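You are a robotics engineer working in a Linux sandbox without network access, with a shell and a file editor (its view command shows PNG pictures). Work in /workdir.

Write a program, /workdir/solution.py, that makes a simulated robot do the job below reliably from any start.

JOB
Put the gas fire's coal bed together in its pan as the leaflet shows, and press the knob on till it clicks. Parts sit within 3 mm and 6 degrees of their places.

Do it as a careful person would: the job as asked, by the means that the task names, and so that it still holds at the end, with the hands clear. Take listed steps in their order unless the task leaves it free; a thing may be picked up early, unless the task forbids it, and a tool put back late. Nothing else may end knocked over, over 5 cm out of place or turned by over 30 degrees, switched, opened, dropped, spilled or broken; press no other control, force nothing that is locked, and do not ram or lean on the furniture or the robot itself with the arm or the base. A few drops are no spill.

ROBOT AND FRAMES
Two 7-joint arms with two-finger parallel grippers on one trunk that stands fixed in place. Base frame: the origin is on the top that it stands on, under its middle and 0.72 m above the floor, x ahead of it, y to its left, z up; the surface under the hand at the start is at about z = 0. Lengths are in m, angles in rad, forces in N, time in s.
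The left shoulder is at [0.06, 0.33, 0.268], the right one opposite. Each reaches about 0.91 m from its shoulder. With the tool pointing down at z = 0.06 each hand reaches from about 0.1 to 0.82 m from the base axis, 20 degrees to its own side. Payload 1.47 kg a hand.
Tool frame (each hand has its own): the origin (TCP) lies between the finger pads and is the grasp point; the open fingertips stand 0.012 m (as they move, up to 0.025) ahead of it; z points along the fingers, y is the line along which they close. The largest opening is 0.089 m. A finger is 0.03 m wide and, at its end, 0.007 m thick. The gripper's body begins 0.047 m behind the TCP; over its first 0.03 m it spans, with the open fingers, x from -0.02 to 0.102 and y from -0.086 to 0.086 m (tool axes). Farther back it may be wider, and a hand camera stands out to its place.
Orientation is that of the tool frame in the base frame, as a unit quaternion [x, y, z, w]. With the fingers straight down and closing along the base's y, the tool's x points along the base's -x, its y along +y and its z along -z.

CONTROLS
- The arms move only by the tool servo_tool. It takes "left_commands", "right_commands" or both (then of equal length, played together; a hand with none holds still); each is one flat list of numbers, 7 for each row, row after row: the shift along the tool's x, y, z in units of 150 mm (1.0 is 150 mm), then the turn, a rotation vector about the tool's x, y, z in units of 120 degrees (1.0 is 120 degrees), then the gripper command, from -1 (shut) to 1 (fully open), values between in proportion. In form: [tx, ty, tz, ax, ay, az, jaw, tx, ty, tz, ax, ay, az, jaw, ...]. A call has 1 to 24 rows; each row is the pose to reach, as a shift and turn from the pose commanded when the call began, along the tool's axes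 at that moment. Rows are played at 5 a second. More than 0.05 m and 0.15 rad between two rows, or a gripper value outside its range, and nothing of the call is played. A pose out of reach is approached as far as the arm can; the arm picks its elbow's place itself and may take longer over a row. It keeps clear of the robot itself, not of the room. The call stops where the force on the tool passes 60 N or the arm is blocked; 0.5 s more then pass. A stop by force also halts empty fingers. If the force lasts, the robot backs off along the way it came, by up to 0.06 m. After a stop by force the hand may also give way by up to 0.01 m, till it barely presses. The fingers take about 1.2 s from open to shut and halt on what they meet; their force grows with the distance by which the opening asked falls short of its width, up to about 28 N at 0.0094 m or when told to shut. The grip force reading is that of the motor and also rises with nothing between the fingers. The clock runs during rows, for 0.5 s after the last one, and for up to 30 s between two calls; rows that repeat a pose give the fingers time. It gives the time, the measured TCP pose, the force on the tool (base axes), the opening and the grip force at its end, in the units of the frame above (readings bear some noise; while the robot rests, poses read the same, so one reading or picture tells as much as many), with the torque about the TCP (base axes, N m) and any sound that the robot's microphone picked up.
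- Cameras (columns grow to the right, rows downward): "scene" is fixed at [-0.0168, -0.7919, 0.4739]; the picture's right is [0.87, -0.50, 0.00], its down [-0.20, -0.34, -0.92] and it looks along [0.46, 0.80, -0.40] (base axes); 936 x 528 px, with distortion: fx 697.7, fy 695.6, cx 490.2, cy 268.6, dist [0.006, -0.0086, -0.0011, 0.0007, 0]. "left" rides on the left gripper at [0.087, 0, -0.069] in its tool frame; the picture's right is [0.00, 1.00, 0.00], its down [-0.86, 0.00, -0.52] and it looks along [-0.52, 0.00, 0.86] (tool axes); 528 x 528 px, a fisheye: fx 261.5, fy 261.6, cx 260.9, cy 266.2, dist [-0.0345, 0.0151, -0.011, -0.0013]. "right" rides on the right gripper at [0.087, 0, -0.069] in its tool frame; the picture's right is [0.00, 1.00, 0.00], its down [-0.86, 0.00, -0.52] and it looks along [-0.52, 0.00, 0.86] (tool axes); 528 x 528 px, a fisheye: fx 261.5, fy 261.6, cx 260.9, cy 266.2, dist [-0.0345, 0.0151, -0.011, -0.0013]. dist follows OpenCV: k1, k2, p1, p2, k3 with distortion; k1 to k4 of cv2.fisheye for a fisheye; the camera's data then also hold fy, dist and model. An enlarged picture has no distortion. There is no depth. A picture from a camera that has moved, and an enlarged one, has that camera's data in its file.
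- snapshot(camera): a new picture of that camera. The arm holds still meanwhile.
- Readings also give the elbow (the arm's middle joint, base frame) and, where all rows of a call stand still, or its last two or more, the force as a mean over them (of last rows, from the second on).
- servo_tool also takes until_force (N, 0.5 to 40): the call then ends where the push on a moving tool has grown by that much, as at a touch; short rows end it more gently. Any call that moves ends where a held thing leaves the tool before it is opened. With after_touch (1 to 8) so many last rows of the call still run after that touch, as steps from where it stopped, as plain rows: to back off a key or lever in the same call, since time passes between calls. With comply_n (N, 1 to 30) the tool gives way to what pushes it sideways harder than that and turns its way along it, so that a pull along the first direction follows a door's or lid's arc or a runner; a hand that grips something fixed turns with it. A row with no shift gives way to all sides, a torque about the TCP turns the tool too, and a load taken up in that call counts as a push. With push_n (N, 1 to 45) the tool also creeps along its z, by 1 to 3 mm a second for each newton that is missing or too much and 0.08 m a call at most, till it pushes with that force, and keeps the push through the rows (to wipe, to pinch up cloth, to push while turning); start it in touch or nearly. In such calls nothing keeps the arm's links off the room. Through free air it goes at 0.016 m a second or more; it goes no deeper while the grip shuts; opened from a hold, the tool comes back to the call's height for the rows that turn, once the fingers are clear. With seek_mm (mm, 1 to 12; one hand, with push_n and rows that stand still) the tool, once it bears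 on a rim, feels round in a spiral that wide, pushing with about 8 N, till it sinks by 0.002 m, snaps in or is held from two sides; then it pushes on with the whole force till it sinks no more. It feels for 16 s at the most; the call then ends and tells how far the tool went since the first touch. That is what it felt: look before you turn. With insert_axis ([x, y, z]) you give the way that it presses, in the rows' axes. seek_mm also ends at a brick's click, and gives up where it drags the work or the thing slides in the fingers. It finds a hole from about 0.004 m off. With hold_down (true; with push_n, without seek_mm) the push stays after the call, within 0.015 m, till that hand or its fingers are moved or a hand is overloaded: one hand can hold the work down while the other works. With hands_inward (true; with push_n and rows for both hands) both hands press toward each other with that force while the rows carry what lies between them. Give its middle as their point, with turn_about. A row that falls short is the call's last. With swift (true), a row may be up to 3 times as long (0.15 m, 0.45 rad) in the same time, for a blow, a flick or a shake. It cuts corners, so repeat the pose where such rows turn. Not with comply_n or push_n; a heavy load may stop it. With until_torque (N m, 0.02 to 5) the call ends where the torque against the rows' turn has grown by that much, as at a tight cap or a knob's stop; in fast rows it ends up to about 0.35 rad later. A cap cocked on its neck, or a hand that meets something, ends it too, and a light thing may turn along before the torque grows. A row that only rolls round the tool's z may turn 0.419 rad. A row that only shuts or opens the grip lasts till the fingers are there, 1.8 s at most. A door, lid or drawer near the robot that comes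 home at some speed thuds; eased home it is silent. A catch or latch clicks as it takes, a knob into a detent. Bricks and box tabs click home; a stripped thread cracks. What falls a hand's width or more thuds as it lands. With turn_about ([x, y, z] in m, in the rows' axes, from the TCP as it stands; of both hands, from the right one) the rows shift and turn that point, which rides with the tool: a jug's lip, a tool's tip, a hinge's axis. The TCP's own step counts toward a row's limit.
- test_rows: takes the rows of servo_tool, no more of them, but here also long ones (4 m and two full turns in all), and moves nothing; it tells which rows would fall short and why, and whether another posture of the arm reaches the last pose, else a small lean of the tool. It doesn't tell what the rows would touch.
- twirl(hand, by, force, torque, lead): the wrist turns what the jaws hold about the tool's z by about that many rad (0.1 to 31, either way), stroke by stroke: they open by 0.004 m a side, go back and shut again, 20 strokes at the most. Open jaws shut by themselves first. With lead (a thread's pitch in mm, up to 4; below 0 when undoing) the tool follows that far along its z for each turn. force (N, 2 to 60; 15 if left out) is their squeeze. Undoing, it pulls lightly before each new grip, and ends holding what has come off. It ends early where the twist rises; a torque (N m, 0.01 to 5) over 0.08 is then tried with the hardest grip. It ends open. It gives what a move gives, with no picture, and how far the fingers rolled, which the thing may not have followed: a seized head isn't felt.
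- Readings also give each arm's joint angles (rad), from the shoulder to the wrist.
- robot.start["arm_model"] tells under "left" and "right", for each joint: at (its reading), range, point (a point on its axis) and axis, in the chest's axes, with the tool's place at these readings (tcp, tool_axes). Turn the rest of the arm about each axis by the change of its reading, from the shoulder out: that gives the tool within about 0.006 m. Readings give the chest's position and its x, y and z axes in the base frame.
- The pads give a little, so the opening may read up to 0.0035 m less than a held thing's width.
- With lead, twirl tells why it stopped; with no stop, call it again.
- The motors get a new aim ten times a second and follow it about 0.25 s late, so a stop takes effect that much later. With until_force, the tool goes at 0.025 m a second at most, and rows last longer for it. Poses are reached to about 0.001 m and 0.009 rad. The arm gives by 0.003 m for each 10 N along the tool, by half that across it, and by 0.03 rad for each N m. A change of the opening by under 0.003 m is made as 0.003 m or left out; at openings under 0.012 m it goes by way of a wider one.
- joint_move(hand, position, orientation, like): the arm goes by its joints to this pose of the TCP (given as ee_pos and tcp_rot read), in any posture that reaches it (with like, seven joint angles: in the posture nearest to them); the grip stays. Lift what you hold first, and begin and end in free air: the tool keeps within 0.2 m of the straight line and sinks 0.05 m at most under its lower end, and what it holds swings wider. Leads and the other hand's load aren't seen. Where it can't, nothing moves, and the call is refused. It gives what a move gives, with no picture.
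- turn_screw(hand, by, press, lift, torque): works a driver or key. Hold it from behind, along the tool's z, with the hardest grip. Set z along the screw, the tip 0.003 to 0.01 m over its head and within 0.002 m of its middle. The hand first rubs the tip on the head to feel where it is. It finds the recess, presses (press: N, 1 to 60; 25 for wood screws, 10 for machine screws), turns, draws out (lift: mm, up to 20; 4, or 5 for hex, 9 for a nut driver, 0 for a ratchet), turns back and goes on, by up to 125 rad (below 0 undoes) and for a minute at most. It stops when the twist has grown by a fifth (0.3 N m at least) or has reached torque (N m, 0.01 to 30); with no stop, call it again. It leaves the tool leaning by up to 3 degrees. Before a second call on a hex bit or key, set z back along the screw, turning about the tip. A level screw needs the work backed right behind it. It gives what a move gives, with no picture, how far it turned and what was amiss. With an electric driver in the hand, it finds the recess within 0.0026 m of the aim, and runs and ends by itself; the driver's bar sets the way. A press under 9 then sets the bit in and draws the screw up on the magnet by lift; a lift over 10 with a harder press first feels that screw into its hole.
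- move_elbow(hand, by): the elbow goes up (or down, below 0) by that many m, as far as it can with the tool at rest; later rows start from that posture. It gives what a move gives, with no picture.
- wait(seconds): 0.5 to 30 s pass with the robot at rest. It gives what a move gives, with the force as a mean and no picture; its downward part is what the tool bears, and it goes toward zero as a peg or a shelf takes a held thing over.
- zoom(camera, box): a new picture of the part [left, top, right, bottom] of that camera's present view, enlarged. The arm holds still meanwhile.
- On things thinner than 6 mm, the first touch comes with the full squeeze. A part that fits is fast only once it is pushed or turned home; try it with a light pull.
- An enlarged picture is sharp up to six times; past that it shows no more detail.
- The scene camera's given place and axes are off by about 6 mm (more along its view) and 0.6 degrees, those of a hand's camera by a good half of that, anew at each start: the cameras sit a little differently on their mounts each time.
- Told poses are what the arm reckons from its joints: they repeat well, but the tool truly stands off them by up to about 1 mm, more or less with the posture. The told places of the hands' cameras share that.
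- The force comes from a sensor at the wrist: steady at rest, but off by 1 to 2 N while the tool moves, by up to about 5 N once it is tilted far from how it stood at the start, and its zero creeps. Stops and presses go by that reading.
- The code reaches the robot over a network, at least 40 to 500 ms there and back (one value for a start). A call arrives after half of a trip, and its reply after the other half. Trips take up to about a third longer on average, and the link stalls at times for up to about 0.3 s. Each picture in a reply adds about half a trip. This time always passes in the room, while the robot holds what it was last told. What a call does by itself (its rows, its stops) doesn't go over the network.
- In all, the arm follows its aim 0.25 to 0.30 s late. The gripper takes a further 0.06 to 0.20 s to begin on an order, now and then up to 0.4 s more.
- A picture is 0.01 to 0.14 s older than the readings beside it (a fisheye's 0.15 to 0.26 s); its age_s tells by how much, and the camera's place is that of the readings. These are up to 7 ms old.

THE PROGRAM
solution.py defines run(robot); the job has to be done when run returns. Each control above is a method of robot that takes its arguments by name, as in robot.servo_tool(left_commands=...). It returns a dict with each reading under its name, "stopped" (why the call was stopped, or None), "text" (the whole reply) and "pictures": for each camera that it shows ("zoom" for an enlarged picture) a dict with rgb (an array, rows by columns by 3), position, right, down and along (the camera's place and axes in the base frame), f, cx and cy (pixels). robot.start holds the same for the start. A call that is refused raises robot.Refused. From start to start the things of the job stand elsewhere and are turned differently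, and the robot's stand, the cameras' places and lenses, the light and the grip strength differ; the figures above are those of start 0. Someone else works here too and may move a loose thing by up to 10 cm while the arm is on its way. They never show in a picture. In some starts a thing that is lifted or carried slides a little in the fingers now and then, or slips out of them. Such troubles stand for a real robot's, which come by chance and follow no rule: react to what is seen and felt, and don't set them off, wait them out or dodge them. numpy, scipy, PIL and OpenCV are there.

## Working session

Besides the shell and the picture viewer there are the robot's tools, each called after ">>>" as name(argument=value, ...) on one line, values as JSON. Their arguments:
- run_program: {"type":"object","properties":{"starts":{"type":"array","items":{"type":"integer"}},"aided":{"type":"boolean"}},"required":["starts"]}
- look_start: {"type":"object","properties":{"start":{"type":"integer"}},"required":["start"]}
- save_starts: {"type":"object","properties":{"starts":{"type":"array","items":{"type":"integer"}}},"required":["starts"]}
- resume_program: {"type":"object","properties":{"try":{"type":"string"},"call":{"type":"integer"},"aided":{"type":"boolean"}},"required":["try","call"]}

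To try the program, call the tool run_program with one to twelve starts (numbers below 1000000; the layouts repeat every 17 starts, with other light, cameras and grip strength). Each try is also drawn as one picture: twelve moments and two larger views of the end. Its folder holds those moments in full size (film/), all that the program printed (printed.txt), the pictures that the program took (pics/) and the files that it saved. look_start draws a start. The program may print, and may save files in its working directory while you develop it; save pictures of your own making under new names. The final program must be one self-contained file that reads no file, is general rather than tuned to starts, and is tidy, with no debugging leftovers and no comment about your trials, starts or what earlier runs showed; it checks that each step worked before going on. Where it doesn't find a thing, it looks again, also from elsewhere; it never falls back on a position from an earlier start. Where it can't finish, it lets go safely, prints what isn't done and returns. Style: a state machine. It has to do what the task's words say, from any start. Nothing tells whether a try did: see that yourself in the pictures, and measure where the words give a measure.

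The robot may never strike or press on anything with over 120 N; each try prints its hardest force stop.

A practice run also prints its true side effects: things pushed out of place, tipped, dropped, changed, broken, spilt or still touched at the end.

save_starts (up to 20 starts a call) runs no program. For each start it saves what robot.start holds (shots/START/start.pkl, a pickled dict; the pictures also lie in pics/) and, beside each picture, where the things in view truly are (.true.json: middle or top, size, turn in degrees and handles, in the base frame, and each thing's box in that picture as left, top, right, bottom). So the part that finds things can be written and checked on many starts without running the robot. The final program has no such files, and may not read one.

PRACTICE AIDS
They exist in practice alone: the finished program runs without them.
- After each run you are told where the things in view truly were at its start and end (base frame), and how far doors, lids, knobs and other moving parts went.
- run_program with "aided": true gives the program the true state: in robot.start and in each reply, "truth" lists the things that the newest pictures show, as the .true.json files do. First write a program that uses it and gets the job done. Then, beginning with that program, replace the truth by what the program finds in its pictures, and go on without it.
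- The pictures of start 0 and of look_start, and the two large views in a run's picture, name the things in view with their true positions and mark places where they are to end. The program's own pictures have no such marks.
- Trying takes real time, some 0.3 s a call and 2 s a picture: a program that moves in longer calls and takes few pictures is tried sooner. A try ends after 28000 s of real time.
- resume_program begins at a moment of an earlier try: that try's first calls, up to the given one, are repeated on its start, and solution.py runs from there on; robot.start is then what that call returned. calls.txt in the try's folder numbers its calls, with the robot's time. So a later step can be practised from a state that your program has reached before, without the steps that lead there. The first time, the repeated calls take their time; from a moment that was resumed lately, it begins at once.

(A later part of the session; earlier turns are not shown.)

```bash
cd /workdir && cat src/b_kit.py
```

```text
# ---------------------------------------------------------------- the hand (tool frame)

FULL_OPENING, FINGER_HALF = 0.0889, 0.015
TOOL_DOWN = np.diag([1.0, -1.0, -1.0, 1.0])


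def fingertip(opening):
    """How far the fingertips stand ahead of the TCP; the fingers swing on links."""
    return math.sqrt(0.055 ** 2 - (0.035465 - (FULL_OPENING - opening) / 2) ** 2) - 0.030039


def tool_pose(point, heading, lean=0.0):
    """The tool pointing down with its camera toward `heading`; a positive lean brings the camera lower."""
    return flat(*point, heading) @ pose(rotvec=(0, lean, 0)) @ TOOL_DOWN


FINGER_BACK = ((7, 0), (7, 9), (8, 18), (13, 24), (15, 36), (21, 44), (29, 51), (37, 58), (42, 70))


@functools.lru_cache(maxsize=None)
def hand_points(opening_mm):
    """Points on the fingers, and points on the rest of the hand."""
    half, tip = opening_mm / 2, fingertip(opening_mm * MM) / MM
    outline = FINGER_BACK + ((0, 0), (0, 12), (0, 24))
    fingers = [[x, side * (half + out), tip - back]
               for side in (-1, 1) for x in (-15, -5, 5, 15) for out, back in outline]
    body = [[x, y, -47] for x in np.linspace(-30, 30, 6) for y in np.linspace(-55, 55, 10)]
    body += [[x, y, z] for z in (-70, -100, -130) for x in (-38, 0, 38) for y in (-58, -29, 0, 29, 58)]
    camera = [[x, y, z] for x, z in ((50, -80), (62, -72), (74, -64), (86, -58), (98, -52), (106, -64), (112, -78))
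              for y in (-14, 0, 14)]
    wrist = np.vstack([ring(52, z, n=12) for z in (-160, -200, -240, -280)])
    return np.array(fingers) * MM, np.vstack([np.array(body + camera) * MM, wrist])


@functools.lru_cache(maxsize=None)
def hand_screen(opening_mm):
    """What the hand hides from its own camera."""
    half, tip = opening_mm / 2, fingertip(opening_mm * MM) / MM
    shape = Shape().solid(box((-36, 36), (-58, 58), (-150, -51)), 0.0)
    for side in (-1, 1):
        for outline in (((0, 0), (8, 0), (15, 24), (15, 38), (0, 38)), ((0, 36), (17, 36), (44, 62), (-8, 80))):
            points = [[x, side * max(half + out, min(back / 5, 7)), tip - back]
                      for x in (-16, 16) for out, back in outline]
            shape.solid(np.array(points) * MM, 0.0)
    return shape


@functools.lru_cache(maxsize=None)
def hand_shape(opening_mm):
    """The whole hand with its camera and wrist, as something for the other hand to keep clear of."""
    shape = Shape().solid(box((36, 112), (-15, 15), (-95, -54)), 0.0)
    shape.solid(np.vstack([ring(54, z, n=12) for z in (-150, -300)]), 0.0)
    for corners, _ in hand_screen(opening_mm).solids:
        shape.solid(corners, 0.0)
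    return shape


def open_fingers():
    """The outline of the fully opened fingers' ends."""
    shape = Shape(1.0)
    for side in (-1, 1):
        shape.solid(box((-15, 15), (46.4 * side, 51.4 * side), (-30, 12)), crease=3)
        shape.solid(box((-14, 14), (44.4 * side, 46.4 * side), (-30, 11)), crease=3)
    shape.edges = shape.edges[shape.edges[:, 2] > -4 * MM]
    return shape


# ---------------------------------------------------------------- the kit (sizes in mm)

def block(half_x, half_y, height, bevel=0.3):
    return box((bevel - half_x, half_x - bevel), (bevel - half_y, half_y - bevel), (0, height - bevel))


def pan_shape():
    shape = Shape(4).solid(block(145, 85, 34))
    shape.solid(box((-205, -145), (-75, 60), (0, 5)), 0.3)
    shape.solid(box((-194, -162), (-65, -25), (5, 34)), 0.7)
    shape.solid(np.vstack([ring(11, z, -178, -45, 16) for z in (34, 44)]), 0.3)
    shape.solid(np.vstack([ring(4, z, -178, -45, 8) for z in (44, 57)]), 0.0)
    shape.solid(box((-183, -173), (-25, 40), (5, 24)), 0.0)
    pockets = [((-102, 102), (15.5, 69.5)), ((-102, 102), (-38.5, 3.5)), ((113, 131), (-38, 70)),
               ((-131, -113), (-38, 70)), ((80, 100), (-73.5, -59.5)), ((-100, -80), (-73.5, -59.5))]
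    for x, y in pockets:
        shape.mark(rectangle(x, y, 34), 0.7, pocket=True)
    return shape


def leaflet_shape():
    board = [[x, y + d, z] for x in (-210, 210) for y, z in ((-96, 2), (54, 265)) for d in (0, 3)]
    shape = Shape(10).solid(np.array(board) * MM)
    shape.solid(box((-210, 210), (-92, 96), (0, 3)), 0.0)
    prop = [[x, y, z] for x in (-190, 190) for y, z in ((-88, 3), (50, 3), (20, 190))]
    return shape.solid(np.array(prop) * MM, 0.0)


def support_shape():
    shape = Shape().solid(block(100, 25, 50, 0.4))
    for x in (-64, 0, 64):
        shape.mark(ring(15.4, 50, x), 0.8, pocket=True)
    return shape


def cheek_shape():
    outline = ((-51.7, 0), (51.7, 0), (51.7, 99.7), (20, 99.7), (-51.7, 48))
    shape = Shape().solid(np.array([[x, y, z] for x in (-6.8, 6.8) for y, z in outline]) * MM, crease=0.5)
    shape.edges[np.abs(shape.edges[:, 3]) > 0.9, 13] *= 3
    return shape


def fret_shape():
    shape = Shape()
    for z in ((16.2, 23.8), (50.2, 59.8)):
        shape.solid(box((-124.8, 124.8), (-4.8, 4.8), z))
    for side in (-1, 1):
        shape.solid(box((82 * side, 98 * side), (-4.8, 4.8), (0, 16)), 0.5)
        finial = [ring(r, z, 117 * side, n=12) for r, z in ((3, 60), (5, 65), (1, 73))]
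        shape.solid(np.vstack(finial), 3.0, crease=3)
    return shape


def coal_shape():
    lump = [[18.9, 13.2, 13.5], [23.4, -0.6, 14.1], [-5.1, 22.3, 15.3], [11.7, -19.7, 15.4], [-20.4, 10.9, 15.5],
            [-23.1, -1.4, 15.8], [-7.9, -21.5, 17.8], [-10.0, -21.0, 19.1], [22.1, -7.1, 26.6], [-22.0, 7.0, 27.2],
            [-1.7, 22.7, 28.4], [0.2, 22.9, 28.7], [-2.9, -22.9, 29.1], [-19.3, -12.8, 29.2], [-19.9, -11.2, 30.0],
            [20.1, 11.1, 30.0], [-4.5, -22.3, 30.7], [-13.2, 0.7, 37.4], [15.3, -2.5, 37.9], [9.0, 10.5, 39.1],
            [14.3, 0.4, 39.3], [-2.5, -14.6, 40.4], [-6.7, 11.9, 40.9], [-3.5, -12.5, 42.0]]
    shape = Shape(1.5).solid(np.vstack([np.array(lump) * MM, ring(12, 8, n=8)]), crease=3)
    return shape.solid(np.vstack([ring(12, z, n=12) for z in (0, 8)]), 0.5, crease=3)


def knob_shape():
    body = np.vstack([ring(17, 0), ring(17.4, 3), ring(17.4, 19), ring(15, 22)])
    return Shape(1.5).solid(body, 0.6, crease=3).mark(ring(11.4, 22.5), 1.5)


Grip = collections.namedtuple("Grip", "tool width cost")
ALL_ROUND = range(0, 360, 15)


def grips(width, points, headings, leans, lie=np.eye(4), cost=0.0):
    """Grips from above on a part that lies like `lie`, as poses of the tool in the part's frame.

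    The points (mm, the best first) are for the fingertips' middle; headings and leans are in degrees."""
    found = []
    for point, heading, lean in itertools.product(np.array(points), np.radians(headings), np.radians(leans)):
        tips = apply(lie, point * MM) + FINGER_HALF * abs(math.sin(lean)) * UP
        tool = inv(lie) @ backed(tool_pose(tips, heading, lean), fingertip(width * MM))
        found.append(Grip(tool, width * MM, cost + 6 * abs(lean) + np.linalg.norm(point - points[0]) / 8))
    return found


class Kind:
    """A sort of thing. `turns` tells in how many turns about its upright it is the same (0: in any).

    Parts also have the `depth` of their seat, their grips, and `falls`: other ways than upright that they may lie."""

    def __init__(self, name, shape, turns=0, paints=(), depth=0, grips=(), falls=()):
        self.name, self.shape, self.turns, self.paints = name, shape, turns, paints
        self.depth, self.grips = depth * MM, grips
        self.lies = [self.resting(lie, 0.0) for lie in (np.eye(4), *falls)]
        low, high = shape.corners.min(axis=0), shape.corners.max(axis=0)
        self.middle = (low + high) / 2
        self.radius = np.linalg.norm(shape.corners - self.middle, axis=1).max()
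        self.bulk = Shape().solid(shape.corners, 0.0)
        points = np.random.default_rng(0).uniform(low, high, (3000, 3))
        self.inner = points[shape.depth_of(points) > 3 * MM][:32]

    def lowest(self, where):
        return apply(where, self.shape.corners)[:, 2].min()

    def resting(self, where, height):
        return raised(where, height - self.lowest(where))

    def grips_at(self, where):
        return self.grips


class RoundKind(Kind):
    """A part that can be taken from any side: across its `waist`, with the fingertips a little past it."""

    def __init__(self, name, shape, paints, depth, width, waist, past, falls=()):
        super().__init__(name, shape, 0, paints, depth, (), falls)
        self.width, self.waist, self.past = width * MM, waist * MM, past * MM

    def grips_at(self, where):
        upright = lean_of(where) < 0.2
        first = yaw_of(where) if upright else math.atan2(where[1, 2], where[0, 2])
        floor = self.lowest(where) + (self.waist - self.past if upright else 0.003)
        leans = (0, -20, 15, 25, 35, -45) if upright else (0, -15, 15, -30, 30, -45, -60)
        found = []
        for heading, lean in itertools.product(first + np.radians(ALL_ROUND), np.radians(leans)):
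            tips = backed(tool_pose(apply(where, self.waist * UP), heading, lean), -self.past)
            tips = raised(tips, max(0.0, floor + FINGER_HALF * abs(math.sin(lean)) - tips[2, 3]))
            tool = inv(where) @ backed(tips, fingertip(self.width))
            if self.waist > self.width / 2 or abs(tool[2, 1]) < 0.15:
                found.append(Grip(tool, self.width, 6 * abs(lean) + 10 * abs(tool[2, 1])))
        return found


def bar_grips(width, height, tips, offsets):
    upright = grips(width, [(x, 0, z) for z in tips for x in offsets], (0, 180), (0, -15, 20))
    on_side = [grips(height, [(x, side * (width / 2 - 10), height / 2) for x in (-45, 45)], (0, 180), (0, -25),
                     turned(x=-90 * side)) for side in (-1, 1)]
    return upright + on_side[0] + on_side[1]


def cheek_grips():
    """By its faces from any edge; lying flat, across the wedge that its slope makes with another edge."""
    found = grips(14, [(0, 14, 62), (0, 30, 68)], (90, 270), (0, -15, 15, 25, -35))
    for point, turn in (((0, 20, 45), 90), ((0, 8, 30), 180), ((0, -22, 25), 270), ((0, -2, 52), -36)):
        found += grips(14, [point], (90, 270), (0, -25, 25), turned(x=turn), 6.0)
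    for side in (-1, 1):
        lie = turned(y=90 * side)
        found += grips(69, [(4 * side, -30.8, 28.3)], (90 - 17.9 * side, 270 - 17.9 * side), (0,), lie)
        found += grips(56, [(4 * side, -49.8, 22.1)], (90 - 17.9 * side, 270 - 17.9 * side), (0,), lie, 5.0)
    return found


def fret_grips():
    """By its top rail, so that the camera sees both ends; lying flat, across its rails."""
    found = []
    for side in (-1, 1):
        found += grips(10, [(16 * side, 0, 40)], (90 - 90 * side,), (12,))
        found += grips(10, [(16 * side, 0, 41)], (90 - 90 * side,), (0, -15, 22), cost=6.0)
        found += grips(44, [(x, 2.5 * side, 38) for x in (-38, 38)], (0, 180), (0, -15), turned(x=-90 * side))
    return found


# Log brightness, red against blue and green against both, beside the gripper's grey; then their spreads.
PAPER = ((-0.05, 0.03, 0.00), (0.25, 0.10, 0.05))
STEEL = ((-0.40, -0.01, 0.00), (0.25, 0.10, 0.04))
SLATE = ((-0.72, 0.03, 0.00), (0.30, 0.11, 0.04))
BLACK = ((-1.25, 0.02, 0.00), (0.25, 0.11, 0.05))
CREAM = ((-0.15, 0.22, 0.05), (0.28, 0.10, 0.04))
CARD = ((-0.35, 0.27, 0.06), (0.35, 0.11, 0.05))
BRICK = ((-0.92, 0.62, -0.05), (0.33, 0.19, 0.11))
BRASS = ((-0.35, 0.85, 0.25), (0.50, 0.30, 0.12))

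PAN = Kind("burner pan", pan_shape(), 1, [STEEL])
LEAFLET = Kind("leaflet", leaflet_shape(), 1, [PAPER])
RACK = Kind("cheek rack", Shape().solid(block(55, 65, 22)), 2, [CARD, BRICK])
STAND = Kind("fret stand", Shape().solid(block(110, 25, 22)), 2, [CARD, BRASS])
PLAQUE = Kind("burner plaque", Shape().solid(block(100, 19, 26)), 2, [CREAM], 10,
              bar_grips(38, 26, (14,), (0, -25, 25, -50, 50)), [turned(y=12), turned(x=30), turned(x=90)])
SUPPORT = Kind("coal support", support_shape(), 2, [SLATE], 10,
               bar_grips(50, 50, (27, 34), (0, -20, 20)), [turned(y=12), turned(x=30), turned(x=90)])
CHEEK = Kind("side cheek", cheek_shape(), 1, [BRICK], 16, cheek_grips(),
             [turned(y=side * angle) for side in (-1, 1) for angle in (90, 65, 35, 115)] + [turned(x=-90)]
             + [turned(x=angle) @ turned(y=side * 90) for side in (-1, 1) for angle in (-25, 25)])
FRET = Kind("brass fret", fret_shape(), 2, [BRASS], 16, fret_grips(),
            [turned(x=angle) for angle in (90, 65, 35, 115)] + [turned(x=90, y=angle) for angle in (-10, 10)]
            + [turned(y=8)])
COAL = RoundKind("moulded coal", coal_shape(), [BLACK], 8, 46, 24, 12)
KNOB = RoundKind("valve knob", knob_shape(), [BLACK, SLATE, BRASS], 14, 34, 11, 6, [turned(x=90), turned(x=180)])

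# The holders that parts come in, with their places there; and all pairs of things of which one sits in the other.
HOLDERS = {CHEEK: (RACK, [flat(x, 0, 0.008, yaw) for x in (-0.03, 0.03) for yaw in (0, math.pi)]),
           FRET: (STAND, [flat(0, 0, 0.008, 0)])}
SOCKETS = [{RACK, CHEEK}, {STAND, FRET}, {SUPPORT, COAL}] + [{PAN, kind} for kind in (PLAQUE, SUPPORT, CHEEK, FRET, KNOB)]

# The leaflet's steps in their order: the part, and where its foot sits in the pan's frame.
STEPS = [(kind, pose(np.array(foot) * MM)) for kind, foot in (
    (PLAQUE, (0, -17.5, 24)), (SUPPORT, (0, 42.5, 24)), (CHEEK, (-122, 16, 18)), (CHEEK, (122, 16, 18)),
    (FRET, (0, -66.5, 18)), (COAL, (0, 42.5, 66)), (COAL, (-64, 42.5, 66)), (COAL, (64, 42.5, 66)),
    (KNOB, (-178, -45, 44)))]


class Thing:
    """A thing at its pose. `score` tells how well the pictures bore that out, from 0 to 1."""

    def __init__(self, kind, where, score=0.0):
        self.kind, self.pose, self.score = kind, where, score

    @property
    def middle(self):
        return apply(self.pose, self.kind.middle)

    @property
    def inner(self):
        return apply(self.pose, self.kind.inner)

    def gap(self, points):
        """A lower bound of the distance from these points to the thing; below 0 inside it."""
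        own = apply(inv(self.pose), points)
        far = np.linalg.norm(own - self.kind.middle, axis=1) - self.kind.radius
        own = own[far < 0.04]
        if not len(own):
            return far.min()
        return -(self.kind.bulk if self.kind is FRET else self.kind.shape).depth_of(own).max()
```

```bash
cd /workdir && cat src/c_view.py src/d_find.py
```

```text
# ---------------------------------------------------------------- pictures

CHROMA_GAIN = 2.2
GRIPPER_PATCH = np.s_[460:500, 200:320]


class View:
    """One picture with its camera. `told` is the camera's pose as the robot reports it."""

    def __init__(self, picture, arm, tool, opening):
        self.arm, self.tool, self.opening = arm, tool, opening
        self.rgb = picture["rgb"]
        self.height, self.width = self.rgb.shape[:2]
        axes = np.array([picture["right"], picture["down"], picture["along"]], float).T
        self.told = pose(picture["position"], Rotation.from_matrix(axes).as_rotvec())
        self.f = np.array([picture["f"], picture.get("fy", picture["f"])], float)
        self.centre = np.array([picture["cx"], picture["cy"]], float)
        self.model, self.dist = picture.get("model"), picture.get("dist")
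        log = np.log(cv2.GaussianBlur(self.rgb.astype(np.float32), (0, 0), 0.8) + 16.0)
        r, g, b = cv2.split(log)
        chroma = [cv2.GaussianBlur(c, (0, 0), 0.8) * CHROMA_GAIN for c in ((r - b) / 2.45, (2 * g - r - b) / 4.24)]
        self.colour = cv2.merge([(r + g + b) / 3] + chroma)
        if self.model == "fisheye":
            arm.grey = np.median(self.colour[GRIPPER_PATCH].reshape(-1, 3), axis=0)
        self.colour -= arm.grey

    @property
    def camera(self):
        return self.told @ self.arm.mount

    def project(self, P):
        """Pixels of points given in the camera's frame."""
        x, y, z = P[..., 0], P[..., 1], P[..., 2]
        k = self.dist
        if self.model == "fisheye":
            r = np.hypot(x, y) + 1e-12
            angle = np.arctan2(r, z)
            s = np.minimum(angle, 1.3) ** 2
            scale = angle * (1 + s * (k[0] + s * (k[1] + s * (k[2] + s * k[3])))) / r
            u, v = x * scale, y * scale
        else:
            z = np.maximum(z, 1e-3)
            u, v = x / z, y / z
            if self.model == "radial":
                s = np.minimum(u * u + v * v, 2.0)
                scale = 1 + s * (k[0] + s * (k[1] + s * k[4]))
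                u, v = (u * scale + 2 * k[2] * u * v + k[3] * (s + 2 * u * u),
                        v * scale + k[2] * (s + 2 * v * v) + 2 * k[3] * u * v)
        return np.stack([u, v], axis=-1) * self.f + self.centre

    def shows(self, uv, margin=3.0):
        ok = ((uv > margin) & (uv < np.array([self.width, self.height]) - 1 - margin)).all(axis=-1)
        if self.model == "fisheye":
            ok &= np.linalg.norm(uv - self.centre, axis=-1) < 266 - margin
        return ok

    def sample(self, uv, image=None):
        uv = uv.astype(np.float32)
        image = self.colour if image is None else image
        return cv2.remap(image, uv[..., 0], uv[..., 1], cv2.INTER_LINEAR, borderMode=cv2.BORDER_REPLICATE)


def visible_edges(view, shape, relative, screens=()):
    """Edge rows of a shape that the view shows, and whether each is part of the outline.

    `relative` takes the shape's frame to the camera's; screens are (shape, relative) of things in the way."""
    eye = inv(relative)[:3, 3]
    e = shape.edges
    sight = unit(eye - e[:, :3])
    a, b = (e[:, 6:9] * sight).sum(1), (e[:, 9:12] * sight).sum(1)
    outline = (a > 0) != (b > 0)
    keep = outline | ((a > 0.04) & (b > 0.04) & (e[:, 12] == 0))
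    keep &= np.abs((e[:, 3:6] * sight).sum(1)) < 0.985
    seen = apply(relative, e[:, :3])
    keep &= (seen[:, 2] > 0.01) & view.shows(view.project(seen))
    index = np.flatnonzero(keep)
    index = index[~shape.hides(eye, e[index, :3] + 0.7 * MM * sight[index], -0.05 * MM)]
    for other, other_relative in screens:
        back = inv(other_relative)
        towards = apply(back @ relative, e[index, :3] + 2.5 * MM * sight[index])
        index = index[~other.hides(back[:3, 3], towards, 0.8 * MM)]
    return e[index], outline[index]


def edge_pixels(view, edges, relative):
    """Pixel, unit normal in the picture and pixels per metre of each edge point."""
    seen = apply(relative, edges[:, :3])
    uv = view.project(seen)
    along = unit(view.project(seen + 0.2 * MM * edges[:, 3:6] @ relative[:3, :3].T) - uv)
    depth = np.linalg.norm(seen, axis=1) if view.model == "fisheye" else seen[:, 2]
    return uv, np.c_[-along[:, 1], along[:, 0]], view.f[0] / depth


def edge_peaks(view, uv, normal, reach, count=3):
    """The strongest colour steps across each edge point: offsets in pixels and strengths."""
    half = int(np.clip(math.ceil(reach), 3, 60)) + 1
    steps = np.arange(-half, half + 1.0)
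    along = np.c_[normal[:, 1], -normal[:, 0]]
    line = uv[:, None] + steps[None, :, None] * normal[:, None]
    profile = sum(view.sample(line + s * along[:, None]) for s in (-3.0, -1.5, 0.0, 1.5, 3.0)) / 5
    strength = np.linalg.norm(profile[:, 2:] - profile[:, :-2], axis=2) / 2
    left, mid, right = strength[:, :-2], strength[:, 1:-1], strength[:, 2:]
    peak = np.where((mid > left) & (mid >= right), mid, 0.0)
    offset = steps[2:-2] + 0.5 * (left - right) / np.minimum(left - 2 * mid + right, -1e-6)
    best = np.argsort(-peak, axis=1)[:, :count]
    return np.take_along_axis(offset, best, 1), np.take_along_axis(peak, best, 1)


class Sighting:
    """A shape in one view. `relative(x)` gives its pose in the camera's frame for the unknowns x."""

    def __init__(self, view, shape, relative, screens=(), weight=1.0):
        self.view, self.shape, self.relative, self.screens, self.weight = view, shape, relative, screens, weight

    def measure(self, x, reach):
        relative = self.relative(x)
        self.edges, self.outline = visible_edges(self.view, self.shape, relative, self.screens)
        if len(self.edges):
            self.uv, self.normal, self.scale = edge_pixels(self.view, self.edges, relative)
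            self.offsets, self.strength = edge_peaks(self.view, self.uv, self.normal, reach * self.scale.max() + 2)

    def moved(self, x):
        """How far each edge point has gone across its edge since it was measured, in pixels."""
        uv = self.view.project(apply(self.relative(x), self.edges[:, :3]))
        return ((uv - self.uv) * self.normal).sum(1)

    def match(self, x, slack):
        """Gap (m) to the best colour step for each edge point, and the trust in it."""
        gaps = (self.offsets - self.moved(x)[:, None]) / self.scale[:, None]
        slack = np.hypot(slack, 0.7 / self.scale)[:, None]
        clear = self.strength ** 2 / (self.strength ** 2 + 0.018 ** 2)
        trust = clear * np.exp(-0.5 * (gaps / slack) ** 2)
        best = np.argmax(trust * np.sqrt(self.strength), axis=1)[:, None]
        return np.take_along_axis(gaps, best, 1)[:, 0], np.take_along_axis(trust, best, 1)[:, 0]

    def support(self, x):
        """The share of the edges that the picture bears out; the worst borne out direction counts most."""
        trust, weight = self.match(x, 0.6 * MM)[1], self.edges[:, 13]
        angles = np.arange(12) * math.pi / 12
        facing = (self.normal @ [np.cos(angles), np.sin(angles)]) ** 6 * weight[:, None]
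        overall = trust @ weight / weight.sum()
        return math.sqrt(overall * ((trust @ facing + overall) / (facing.sum(axis=0) + 1)).min())


class Fit:
    """Least squares over edge matches, from coarse to fine. The unknowns start at 0 with the given spreads."""

    def __init__(self, sightings, spread, reaches=(6, 3, 1.5), start=None):
        spread = np.asarray(spread, float)
        self.x = np.zeros(len(spread)) if start is None else np.array(start, float)
        self.spread = spread
        for reach in np.array(reaches) * MM:
            for s in sightings:
                s.measure(self.x, reach)
            seen = [s for s in sightings if len(s.edges)]
            slopes = [self.slope(s) for s in seen]
            for slack in (0.6 * reach, 0.45 * reach, 0.3 * reach, 0.3 * reach):
                self.step(seen, slopes, slack)
        self.score = sum(s.support(self.x) * s.edges[:, 13].sum() for s in seen)
        self.score /= sum(s.edges[:, 13].sum() for s in seen) + 1e-9

    def slope(self, s):
        base = s.moved(self.x)
        return np.stack([s.moved(self.x + 1e-5 * d) - base for d in np.eye(len(self.x))], 1) / 1e-5 / s.scale[:, None]

    def step(self, seen, slopes, slack):
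        H, g = np.diag(self.spread ** -2.0), -self.x / self.spread ** 2
        for s, J in zip(seen, slopes):
            gap, trust = s.match(self.x, slack)
            w = s.weight * trust * s.edges[:, 13] / ((0.8 * MM) ** 2 + (1.5 / s.scale) ** 2)
            H = H + J.T @ (J * w[:, None])
            g = g + J.T @ (w * gap)
        self.x = self.x + np.linalg.solve(H, g)
        self.spread_left = np.sqrt(np.diag(np.linalg.inv(H)))


# ---------------------------------------------------------------- finding things

GRAIN = 0.002
EDGE_SAMPLES = 110
RESTING = np.array([8, 8, 1.5, 0.1, 0.1, 150]) * MM


def likeness(colours, paints):
    """How well colours match one of these paints, from 0 to 1."""
    off = np.min([(((colours - mean) / spread) ** 2).sum(axis=-1) for mean, spread in paints], axis=0)
    return 1 / (1 + (off / 6) ** 2)


def screens_for(view, thing, others):
    """What may hide parts of a thing in a view: the hand, and other things near the line of sight."""
    eye, back = view.camera[:3, 3], inv(view.camera)
    screens = [(hand_screen(mm(view.opening)), back @ view.tool)]
    sight = unit(thing.middle - eye)
    for other in others:
        if np.linalg.norm(np.cross(other.middle - eye, sight)) < other.kind.radius + thing.kind.radius:
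            screens.append((other.kind.shape, back @ other.pose))
    return screens


def paint_match(view, thing, screens):
    """How well the picture has the thing's colour where it should be, and the share of it that is in view."""
    points = apply(inv(view.camera) @ thing.pose, thing.kind.inner)
    uv = view.project(points)
    seen = view.shows(uv) & (points[:, 2] > 0.01)
    for shape, relative in screens:
        seen &= ~shape.hides(inv(relative)[:3, 3], apply(inv(relative), points))
    if not seen.any():
        return 0.0, 0.0
    return float(likeness(view.sample(uv[None, seen])[0], thing.kind.paints).mean()), float(seen.mean())


def refine(views, thing, others, spread=RESTING, reaches=(8, 4, 2, 1.5)):
    """The thing moved to where its edges match the views best, with a score for that match."""
    def moved(x):
        return nudged(thing.pose, x, thing.middle)

    sightings = [Sighting(view, thing.kind.shape, lambda x, back=inv(view.camera): back @ moved(x),
                          screens_for(view, thing, others)) for view in views]
    fit = Fit(sightings, spread, reaches)
    found = Thing(thing.kind, moved(fit.x))
    paint, share = np.array([paint_match(s.view, found, s.screens) for s in sightings]).T
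    found.score = fit.score * min(1.0, 1.4 * (paint @ share) / (share.sum() + 1e-9)) * min(1.0, 3 * share.sum())
    found.info = (round(fit.score, 2), paint.round(2), share.round(2))
    return found


def best_of(views, guesses, others, spread=RESTING, reaches=(5, 3, 1.5)):
    return max((refine(views, guess, others, spread, reaches) for guess in guesses), key=lambda thing: thing.score)


def spun(thing, count=18):
    """A thing in several turns about the upright through its middle."""
    turns = np.outer(np.arange(count) * 2 * math.pi / count, (0, 0, 0, 0, 0, 1))
    return [Thing(thing.kind, nudged(thing.pose, turn, thing.middle)) for turn in turns]


def mount_by_fingers(views):
    """Where a camera sits on its hand, from the open fingers in its views."""
    sightings = [Sighting(view, open_fingers(), lambda x, v=view: inv(v.told @ pose(x)) @ v.tool) for view in views]
    fits = [Fit(sightings, (0.003, 0.003, 0.007), (5, 3, 1.5, 1), (0, 0, d * MM)) for d in (-14, -7, 0, 7, 14)]
    return pose(max(fits, key=lambda fit: fit.score).x)


def calibrate(views, pan, others):
    """How a camera is turned on its hand and where the pan is, from views of the pan and of the open fingers."""
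    def back(x, view):
        return inv(view.camera @ pose(x[6:9], x[9:12]))

    sightings = []
    for view in views:
        sightings += [Sighting(view, PAN.shape, lambda x, v=view: back(x, v) @ nudged(pan.pose, x, pan.middle),
                               screens_for(view, pan, others)),
                      Sighting(view, open_fingers(), lambda x, v=view: back(x, v) @ v.tool)]
    spread = np.array([5, 5, 5, 0.3, 0.3, 20, 1, 1, 1, 5, 5, 5]) * MM
    fit = max((Fit(sightings, spread, (first, 4, 3, 2, 1.5, 1.5)) for first in (12, 6)), key=lambda fit: fit.score)
    return pose(fit.x[6:9], fit.x[9:12]), Thing(PAN, nudged(pan.pose, fit.x, pan.middle), fit.score)


class Overhead:
    """A view redrawn on the table's plane, with the direction of the edge at each place."""

    def __init__(self, view, table):
        self.view, self.table, self.eye = view, table, view.camera[:3, 3]
        self.half = int(min(1.9 * (self.eye[2] - table), 0.56) / GRAIN)
        steps = np.arange(-self.half, self.half + 1) * GRAIN
        x, y = np.meshgrid(self.eye[0] + steps, self.eye[1] + steps)
        ground = np.stack([x, y, np.full_like(x, table)], axis=-1)
        uv = view.project(apply(inv(view.camera), ground))
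        self.colour = view.sample(uv)
        coarse = apply(inv(view.tool), ground[::3, ::3])
        hidden = hand_screen(mm(view.opening)).hides(apply(inv(view.tool), self.eye), coarse.reshape(-1, 3), 2 * MM)
        hidden = cv2.resize(hidden.reshape(coarse.shape[:2]).astype(np.uint8), x.shape) > 0
        self.seen = (view.shows(uv, 6) & ~hidden).astype(np.float32)
        gx, gy = (cv2.Sobel(self.colour, cv2.CV_32F, *d, scale=1 / 8) for d in ((1, 0), (0, 1)))
        xx, yy, xy = (gx * gx).sum(2), (gy * gy).sum(2), (gx * gy).sum(2)
        double_angle = cv2.merge([xx - yy, 2 * xy]) * (self.seen / (xx + yy + 0.035 ** 2))[..., None]
        double_angle = 1.6 * cv2.GaussianBlur(double_angle, (0, 0), 1.6)
        double_angle /= np.maximum(np.linalg.norm(double_angle, axis=2, keepdims=True), 1.0)
        self.edges = np.dstack([double_angle, self.seen])

    def sample(self, image, x, y, z):
        """The image's values for points given from the eye."""
        scale = float(self.table - self.eye[2]) / GRAIN / z
        return cv2.remap(image, x * scale + self.half, y * scale + self.half, cv2.INTER_NEAREST)

    def match(self, kind, paint, places, T):
        """How well a thing at pose T, shifted to each of the places, matches the edges and its colour."""
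        e = kind.shape.edges
        pick = np.searchsorted(np.cumsum(e[:, 13]), (np.arange(EDGE_SAMPLES) + 0.5) / EDGE_SAMPLES * e[:, 13].sum())
        point, along, face_a, face_b = (e[pick, i:i + 3] @ T[:3, :3].T for i in (0, 3, 6, 9))
        point, outline_only = point + T[:3, 3] - self.eye, e[pick, 12] > 0
        point, along, face_a, face_b, places = (a.astype(np.float32) for a in (point, along, face_a, face_b, places))
        a, b = (places @ face[:, :2].T + (point * face).sum(1) < 0 for face in (face_a, face_b))
        visible = (a != b) | (a & b & ~outline_only)
        x, y, z = places[:, :1] + point[:, 0], places[:, 1:] + point[:, 1], point[:, 2]
        u, v = along[:, 0] * z - x * along[:, 2], along[:, 1] * z - y * along[:, 2]
        found = self.sample(self.edges, x, y, z)
        agree = (found[..., 0] * (v * v - u * u) - 2 * found[..., 1] * u * v) / (u * u + v * v + 1e-9)
        weight = visible * np.where(a != b, np.float32(1.0), np.float32(0.5))
        edges = (agree * weight).sum(1) / np.maximum((found[..., 2] * weight).sum(1), 0.7 * weight.sum(1) + 1e-6)
        inner = (apply(T, kind.inner) - self.eye).astype(np.float32)
        colour = self.sample(paint, places[:, :1] + inner[:, 0], places[:, 1:] + inner[:, 1], inner[:, 2])
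        return edges * np.minimum(1.0, 0.25 + colour.mean(axis=1))

    def candidates(self, kind, rest, allowed, count):
        """The likeliest poses of a thing that lies like `rest`, at places for which `allowed` holds."""
        paint = (likeness(self.colour, kind.paints) * self.seen).astype(np.float32)
        rest = shifted(rest, -apply(rest, kind.middle) * (1, 1, 0))
        middle = apply(rest, kind.middle)
        pitch = 0.004 + 0.02 * kind.radius
        steps = np.arange(-self.half * GRAIN, self.half * GRAIN, pitch)
        x, y = np.meshgrid(self.eye[0] + steps, self.eye[1] + steps)
        near = cv2.GaussianBlur(paint, (0, 0), 0.15 * kind.radius / GRAIN)
        near = self.sample(near, *(np.float32(a) for a in (x - self.eye[0], y - self.eye[1], middle[2] - self.eye[2])))
        likely = (near > 0.2) & (np.hypot(x - self.eye[0], y - self.eye[1]) < 0.3 + 0.5 * kind.radius)
        places = np.c_[x[likely], y[likely]]
        places = places[allowed(np.c_[places, np.full(len(places), middle[2])])]
        if not len(places):
            return []
        span = math.pi if kind.turns == 2 and abs(rest[2, 0]) < 0.1 and lean_of(rest) < 0.1 else 2 * math.pi
        turns = math.ceil(span * kind.radius / pitch / 1.5)
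        poses = [flat(0, 0, 0, span * i / turns) @ rest for i in range(turns)]
        scores = np.array([self.match(kind, paint, places, T) for T in poses])
        found = []
        while len(found) < count and scores.max() > 0.2:
            turn, place = np.unravel_index(scores.argmax(), scores.shape)
            found.append(Thing(kind, shifted(poses[turn], (*places[place], 0)), float(scores.max())))
            similar = np.abs(wrap((np.arange(turns) - turn) * span / turns, span)) < (0.5 if kind.turns else 4)
            scores[np.ix_(similar, np.linalg.norm(places - places[place], axis=1) < 0.025)] = 0
        return found


def in_sight(view, thing):
    """Whether a view shows a thing from near enough to judge it."""
    seen = apply(inv(view.camera), thing.middle)
    return 0.02 < seen[2] and np.linalg.norm(seen) < 0.5 + thing.kind.radius and view.shows(view.project(seen), 10)


def collide(a, b):
    """Whether two things cannot both be where they are said to be."""
    if {a.kind, b.kind} in SOCKETS:
        return False
    return min(a.gap(apply(b.pose, b.kind.inner)), b.gap(apply(a.pose, a.kind.inner))) < -0.003


def turned_from(thing, where):
    """The angle by which a thing is turned from a pose, leaving out turns that make no difference."""
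    step = inv(where) @ thing.pose
    if not thing.kind.turns:
        return lean_of(step)
    return math.hypot(lean_of(step), wrap(yaw_of(step), 2 * math.pi / thing.kind.turns))


def alike(a, b, distance=0.008, angle=0.15):
    return np.linalg.norm(a.middle - b.middle) < distance and turned_from(a, b.pose) < angle


def colours_around(views, thing, table):
    """The colours that the views show on the table round a thing."""
    points = ring(mm(thing.kind.radius) + 25, 0, n=36) + (*thing.middle[:2], table)
    colours = []
    for view in views:
        uv = view.project(apply(inv(view.camera), points))
        back = inv(view.tool)
        seen = view.shows(uv) & ~hand_screen(mm(view.opening)).hides(apply(back, view.camera[:3, 3]), apply(back, points))
        colours.append(view.sample(uv[None])[0][seen])
    return np.vstack(colours)
```

```bash
cd /workdir && cat src/e_arm.py src/f_plan.py
```

```text
# ---------------------------------------------------------------- the arms

ROW_SHIFT, ROW_TURN = 0.04, 0.13
ROWS_PER_CALL = 20
WRIST_BACK, WRIST_OFFSET = 0.247, 0.076
ARM_LONGEST, MOST_TWIST = 0.642, 2.75
PARKED_JOINTS = [-1.0, -0.6, 0.0, 2.25, 0.0, 1.45, 0.0]


def between(a, b, share):
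    turn = pose(rotvec=share * rotvec_of(inv(a) @ b))
    return shifted(a @ turn, share * (b[:3, 3] - a[:3, 3]))


def apart(a, b):
    """Distance and angle between two poses."""
    return np.linalg.norm(a[:3, 3] - b[:3, 3]), np.linalg.norm(rotvec_of(inv(a) @ b))


def line(a, b, step=ROW_SHIFT):
    distance, angle = apart(a, b)
    n = max(1, math.ceil(max(distance / step, angle / ROW_TURN)))
    return [between(a, b, (i + 1) / n) for i in range(n)]


class Arm:
    """One arm: its readings, the pose it was last told to take, and the calls that move it."""

    def __init__(self, robot, readings, name):
        self.robot, self.readings, self.name = robot, readings, name
        self.side = 1 if name == "left" else -1
        chest = np.array(robot.start["chest position"])
        self.shoulder = chest + np.array(robot.start["arm_model"][name]["point"][0]) @ robot.start["chest axes"]
        self.aim = self.tool
        self.order = self.opening
        self.mount = np.eye(4)
        self.grey = np.zeros(3)
        self.heard = []
        self.parked = self.placed([0.3, self.side, 0.34, 0, 0, 0])

    def read(self, key):
        return self.readings[f"{self.name}_{key}"]

    @property
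    def tool(self):
        return pose(self.read("ee_pos"), Rotation.from_quat(self.read("tcp_rot")).as_rotvec())

    @property
    def opening(self):
        return float(np.clip(self.read("grip_width"), 0, FULL_OPENING))

    def call(self, control, **arguments):
        reply = getattr(self.robot, control)(**arguments)
        self.readings.update(reply)
        if reply.get("heard"):
            self.heard.append(str(reply["heard"]))
        return reply

    def rows(self, poses):
        jaw = 2 * self.order / FULL_OPENING - 1
        numbers, turn = [], np.zeros(3)
        for step in (inv(self.aim) @ p for p in poses):
            short = rotvec_of(step)
            turn = min((short, short - 2 * math.pi * unit(short)), key=lambda r: np.linalg.norm(r - turn))
            numbers += [*step[:3, 3] / 0.15, *turn / math.radians(120), jaw]
        return {f"{self.name}_commands": [float(n) for n in numbers]}

    def play(self, poses, **options):
        """Go through the poses. Tells whether the last one was reached."""
        for first in range(0, len(poses), ROWS_PER_CALL):
            chunk = poses[first:first + ROWS_PER_CALL]
            reply = self.call("servo_tool", **self.rows(chunk), **options)
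            distance, angle = apart(chunk[-1], self.tool)
            self.aim = chunk[-1] if distance < 0.9 * MM and angle < 0.007 else self.tool
            if reply["stopped"] or distance > 8 * MM or angle > 0.06:
                return False
        return True

    def move(self, target, step=ROW_SHIFT, **options):
        return self.play(line(self.aim, target, step), **options)

    def grip(self, opening):
        self.order = min(opening, FULL_OPENING)
        self.call("servo_tool", **self.rows([self.aim]))

    def unwind(self):
        """Go by the joints to the parking pose, with the elbow up."""
        try:
            self.call("joint_move", hand=self.name, position=self.parked[:3, 3].tolist(), like=PARKED_JOINTS,
                      orientation=Rotation.from_matrix(self.parked[:3, :3]).as_quat().tolist())
        except self.robot.Refused:
            return
        self.aim = self.tool

    def rest(self, seconds=0.5):
        self.call("wait", seconds=seconds)

    def can_follow(self, poses):
        """Ask the robot whether it can go through these poses; it moves nothing."""
        picks = np.unique(np.linspace(0, len(poses) - 1, 24).round().astype(int))
        try:
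            return "fall short" not in self.robot.test_rows(**self.rows([poses[i] for i in picks]))["text"]
        except self.robot.Refused:
            return False

    def polar(self, T):
        """A pose as radius, bearing and height from the shoulder, the hand's tilt and its twist."""
        x, y = T[:2, 3] - self.shoulder[:2]
        bearing = math.atan2(y, x)
        local = flat(0, 0, 0, -bearing) @ T @ TOOL_DOWN
        tilt = unit(np.cross(UP, local[:3, 2])) * lean_of(local)
        twist = yaw_of(pose(rotvec=-tilt) @ local)
        if abs(twist) > MOST_TWIST + 0.1:
            wrist = self.side * self.read("joint angles")[6]
            twist = wrist + wrap(twist - wrist)
        return np.r_[math.hypot(x, y), bearing, T[2, 3], tilt[:2], twist]

    def placed(self, polar):
        radius, bearing, height, tilt_x, tilt_y, twist = polar
        hand = pose((radius, 0, height), (tilt_x, tilt_y, 0)) @ flat(0, 0, 0, twist) @ TOOL_DOWN
        return flat(*self.shoulder[:2], 0, bearing) @ hand

    def sweep(self, corners):
        """Poses along polar corners, near enough to each other to be rows."""
        poses = []
        for a, b in zip(corners, corners[1:]):
            d = np.abs(b - a)
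            length = math.hypot(d[0], d[2], d[1] * max(a[0], b[0]))
            angle = abs(b[1] + b[5] - a[1] - a[5]) + math.hypot(d[3], d[4]) + 0.6 * d[1]
            n = math.ceil(max(length / ROW_SHIFT, angle / ROW_TURN) - 1e-6)
            poses += [self.placed(a + (b - a) * (i + 1) / n) for i in range(n)]
        return poses

    def stretch(self, T):
        """How far the wrist is from the shoulder with the tool at T."""
        wrist = T[:3, 3] - WRIST_BACK * T[:3, 2] - self.shoulder
        along = wrist @ T[:3, 2]
        return math.hypot(along, np.linalg.norm(wrist - along * T[:3, 2]) - WRIST_OFFSET)

    def strain(self, T):
        """How awkward a pose is for this arm; infinite where it is out of reach."""
        stretch, (_, bearing, _, _, _, twist) = self.stretch(T), self.polar(T)
        from_column = np.linalg.norm((T[:3, 3] - WRIST_BACK * T[:3, 2] - self.shoulder)[:2])
        if stretch > ARM_LONGEST or from_column < 0.175 or abs(twist) > MOST_TWIST or abs(bearing) > 2.3:
            return math.inf
        cramped, far = max(0.0, 0.22 - from_column) / 0.012, max(0.0, stretch - 0.55) / 0.05
        return cramped ** 2 + far ** 2 + (twist / 1.8) ** 4 + max(0.0, -self.side * bearing - 0.9) * 2

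    def look(self):
        """A picture of the hand's camera, taken at rest."""
        self.rest()
        picture = self.robot.snapshot(camera=self.name)["pictures"][self.name]
        return View(picture, self, self.tool, self.opening)


# ---------------------------------------------------------------- planning

HIGHEST, CLEAR = 0.42, 0.025
LOOK_HEIGHT = 0.07
HOVER = 0.012
ROOMS_TO_GRIP = ((0.020, 0.0), (0.008, 3.0))
ROOM_TO_RELEASE = 0.010

COLUMN = Kind("column", Shape().solid(np.vstack([ring(64, -20, n=12), ring(64, 12, n=12)]), 0.0)
              .solid(np.vstack([ring(46, z, n=12) for z in (0, 330)]), 0.0))
MAST = Kind("mast", Shape().solid(np.vstack([ring(50, z, n=12) for z in (0, 100)]), 0.0)
            .solid(np.vstack([ring(25, z, n=12) for z in (0, 700)]), 0.0))


def clearance(points, things):
    return min((thing.gap(points) for thing in things), default=1.0)


def whole_hand(opening):
    return np.vstack(hand_points(mm(opening)))


def raised(T, height):
    return shifted(T, height * UP)


def grip_pose(kind, grip):
    """The tool's pose in the part's frame for one of its grips."""
    point, heading, lean = grip[0], math.radians(grip[1]), math.radians(grip[2])
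    tips = np.array(point) * MM + 0.015 * abs(math.sin(lean)) * UP
    return tool_pose(tips, heading, lean) @ pose((0, 0, -fingertip(kind.width)))


def same_places(kind, where):
    """The poses in which a part fills the same place."""
    count = kind.turns or 24
    return [where @ flat(0, 0, 0, 2 * math.pi * i / count) for i in range(count)]


def crowding(T, opening, things, table):
    """The cost of coming straight down to T among these things; infinite where the hand would touch one."""
    fingers, body = (apply(T, p) for p in hand_points(mm(opening)))
    if body[:, 2].min() < table + 0.008:
        return math.inf
    points = np.vstack([fingers, body])
    gap = clearance(np.vstack([points + h * UP for h in (0, 0.02, 0.05, 0.08)]), things)
    return math.inf if gap < 0.002 else (max(0.0, 0.016 - gap) / 0.005) ** 2


def route(arm, start, end, points, things):
    """Ways from start to end, the lowest first, on which these points of the tool keep clear of the things."""
    a, b = arm.polar(start), arm.polar(end)
    at_ends = min(CLEAR, *(0.8 * clearance(apply(T, points), things) for T in (start, end)))
    tight = []
    for height in np.arange(max(a[2], b[2]), max(HIGHEST, a[2], b[2]) + 0.01, 0.03):
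        for farthest in (1.0, 0.5, 0.36):
            out, over = a.copy(), b.copy()
            for corner in (out, over):
                corner[2] = height
                corner[0] = np.clip(corner[0], 0.25 if abs(a[1] - b[1]) > 0.3 else 0.0, farthest)
                while arm.stretch(arm.placed(corner)) > ARM_LONGEST and corner[0] > 0.3:
                    corner[0] -= 0.005
            poses = arm.sweep([a, out, over, b]) or [end]
            passed = poses + [between(p, q, 0.5) for p, q in zip([start] + poses, poses)]
            near = [T for T in passed if min(apart(T, start)[0], apart(T, end)[0]) < 0.05]
            far = [T for T in passed if min(apart(T, start)[0], apart(T, end)[0]) >= 0.05]
            gaps = [clearance(np.vstack([apply(T, points) for T in part]), things) if part else 1.0
                    for part in (near, far)]
            if gaps[0] >= at_ends and gaps[1] >= CLEAR:
                yield poses
            elif min(gaps) > min(at_ends, 0.004):
                tight.append((-sum(gaps), len(tight), poses))
    for way in sorted(tight):
        yield way[2]


def viewpoints(arm, target, distance, things, heading=None):
    """Tool poses from which the hand's camera looks down on a point, the handiest first."""
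    choices = []
    for towards in np.radians(range(0, 360, 30)):
        for lean in (0.0, -0.3, 0.3):
            for farther in (0.0, 0.06):
                T = tool_pose(target, towards, lean) @ pose((-0.07, 0, -distance - farther))
                cost = arm.strain(T) + 3 * abs(lean) + 20 * farther + 0.3 * abs(arm.polar(T)[5] - arm.polar(arm.aim)[5])
                if heading is not None:
                    cost += 4 * abs(wrap(towards - heading))
                if cost < math.inf and clearance(apply(T, whole_hand(FULL_OPENING)), things) > CLEAR:
                    choices.append((cost, len(choices), T))
    return [T for _, _, T in sorted(choices)]


Move = collections.namedtuple("Move", "cost thing arm grip opening place")


def seat_moves(arm, thing, seat, others, table):
    """The ways in which an arm can take an upright part to its seat."""
    kind, moves, costs = thing.kind, [], {}
    for grip in kind.grips:
        G = grip_pose(kind, grip)
        pick = thing.pose @ G
        cost = max(arm.strain(pick), arm.strain(raised(pick, LOOK_HEIGHT))) + abs(grip[2]) / 10 + abs(grip[0][0]) / 8
        if cost == math.inf:
            continue
        picking, room = min((crowding(pick, kind.width + room, others, table) + extra, room)
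                            for room, extra in ROOMS_TO_GRIP)
        places = []
        for turn, place in enumerate(same_places(kind, seat)):
            T = place @ G
            key = tuple(T.round(4).ravel() + 0.0)
            if key not in costs:
                costs[key] = max(arm.strain(T), arm.strain(raised(T, LOOK_HEIGHT)))
                if costs[key] < math.inf:
                    costs[key] += crowding(T, kind.width + ROOM_TO_RELEASE, others, table)
            places.append((costs[key] + (2.0 if turn and kind is COAL else 0.0), turn, place))
        placing, _, place = min(places)
        moves.append(Move(cost + picking + placing, thing, arm, G, kind.width + room, place))
    return [move for move in moves if move.cost < math.inf]
```

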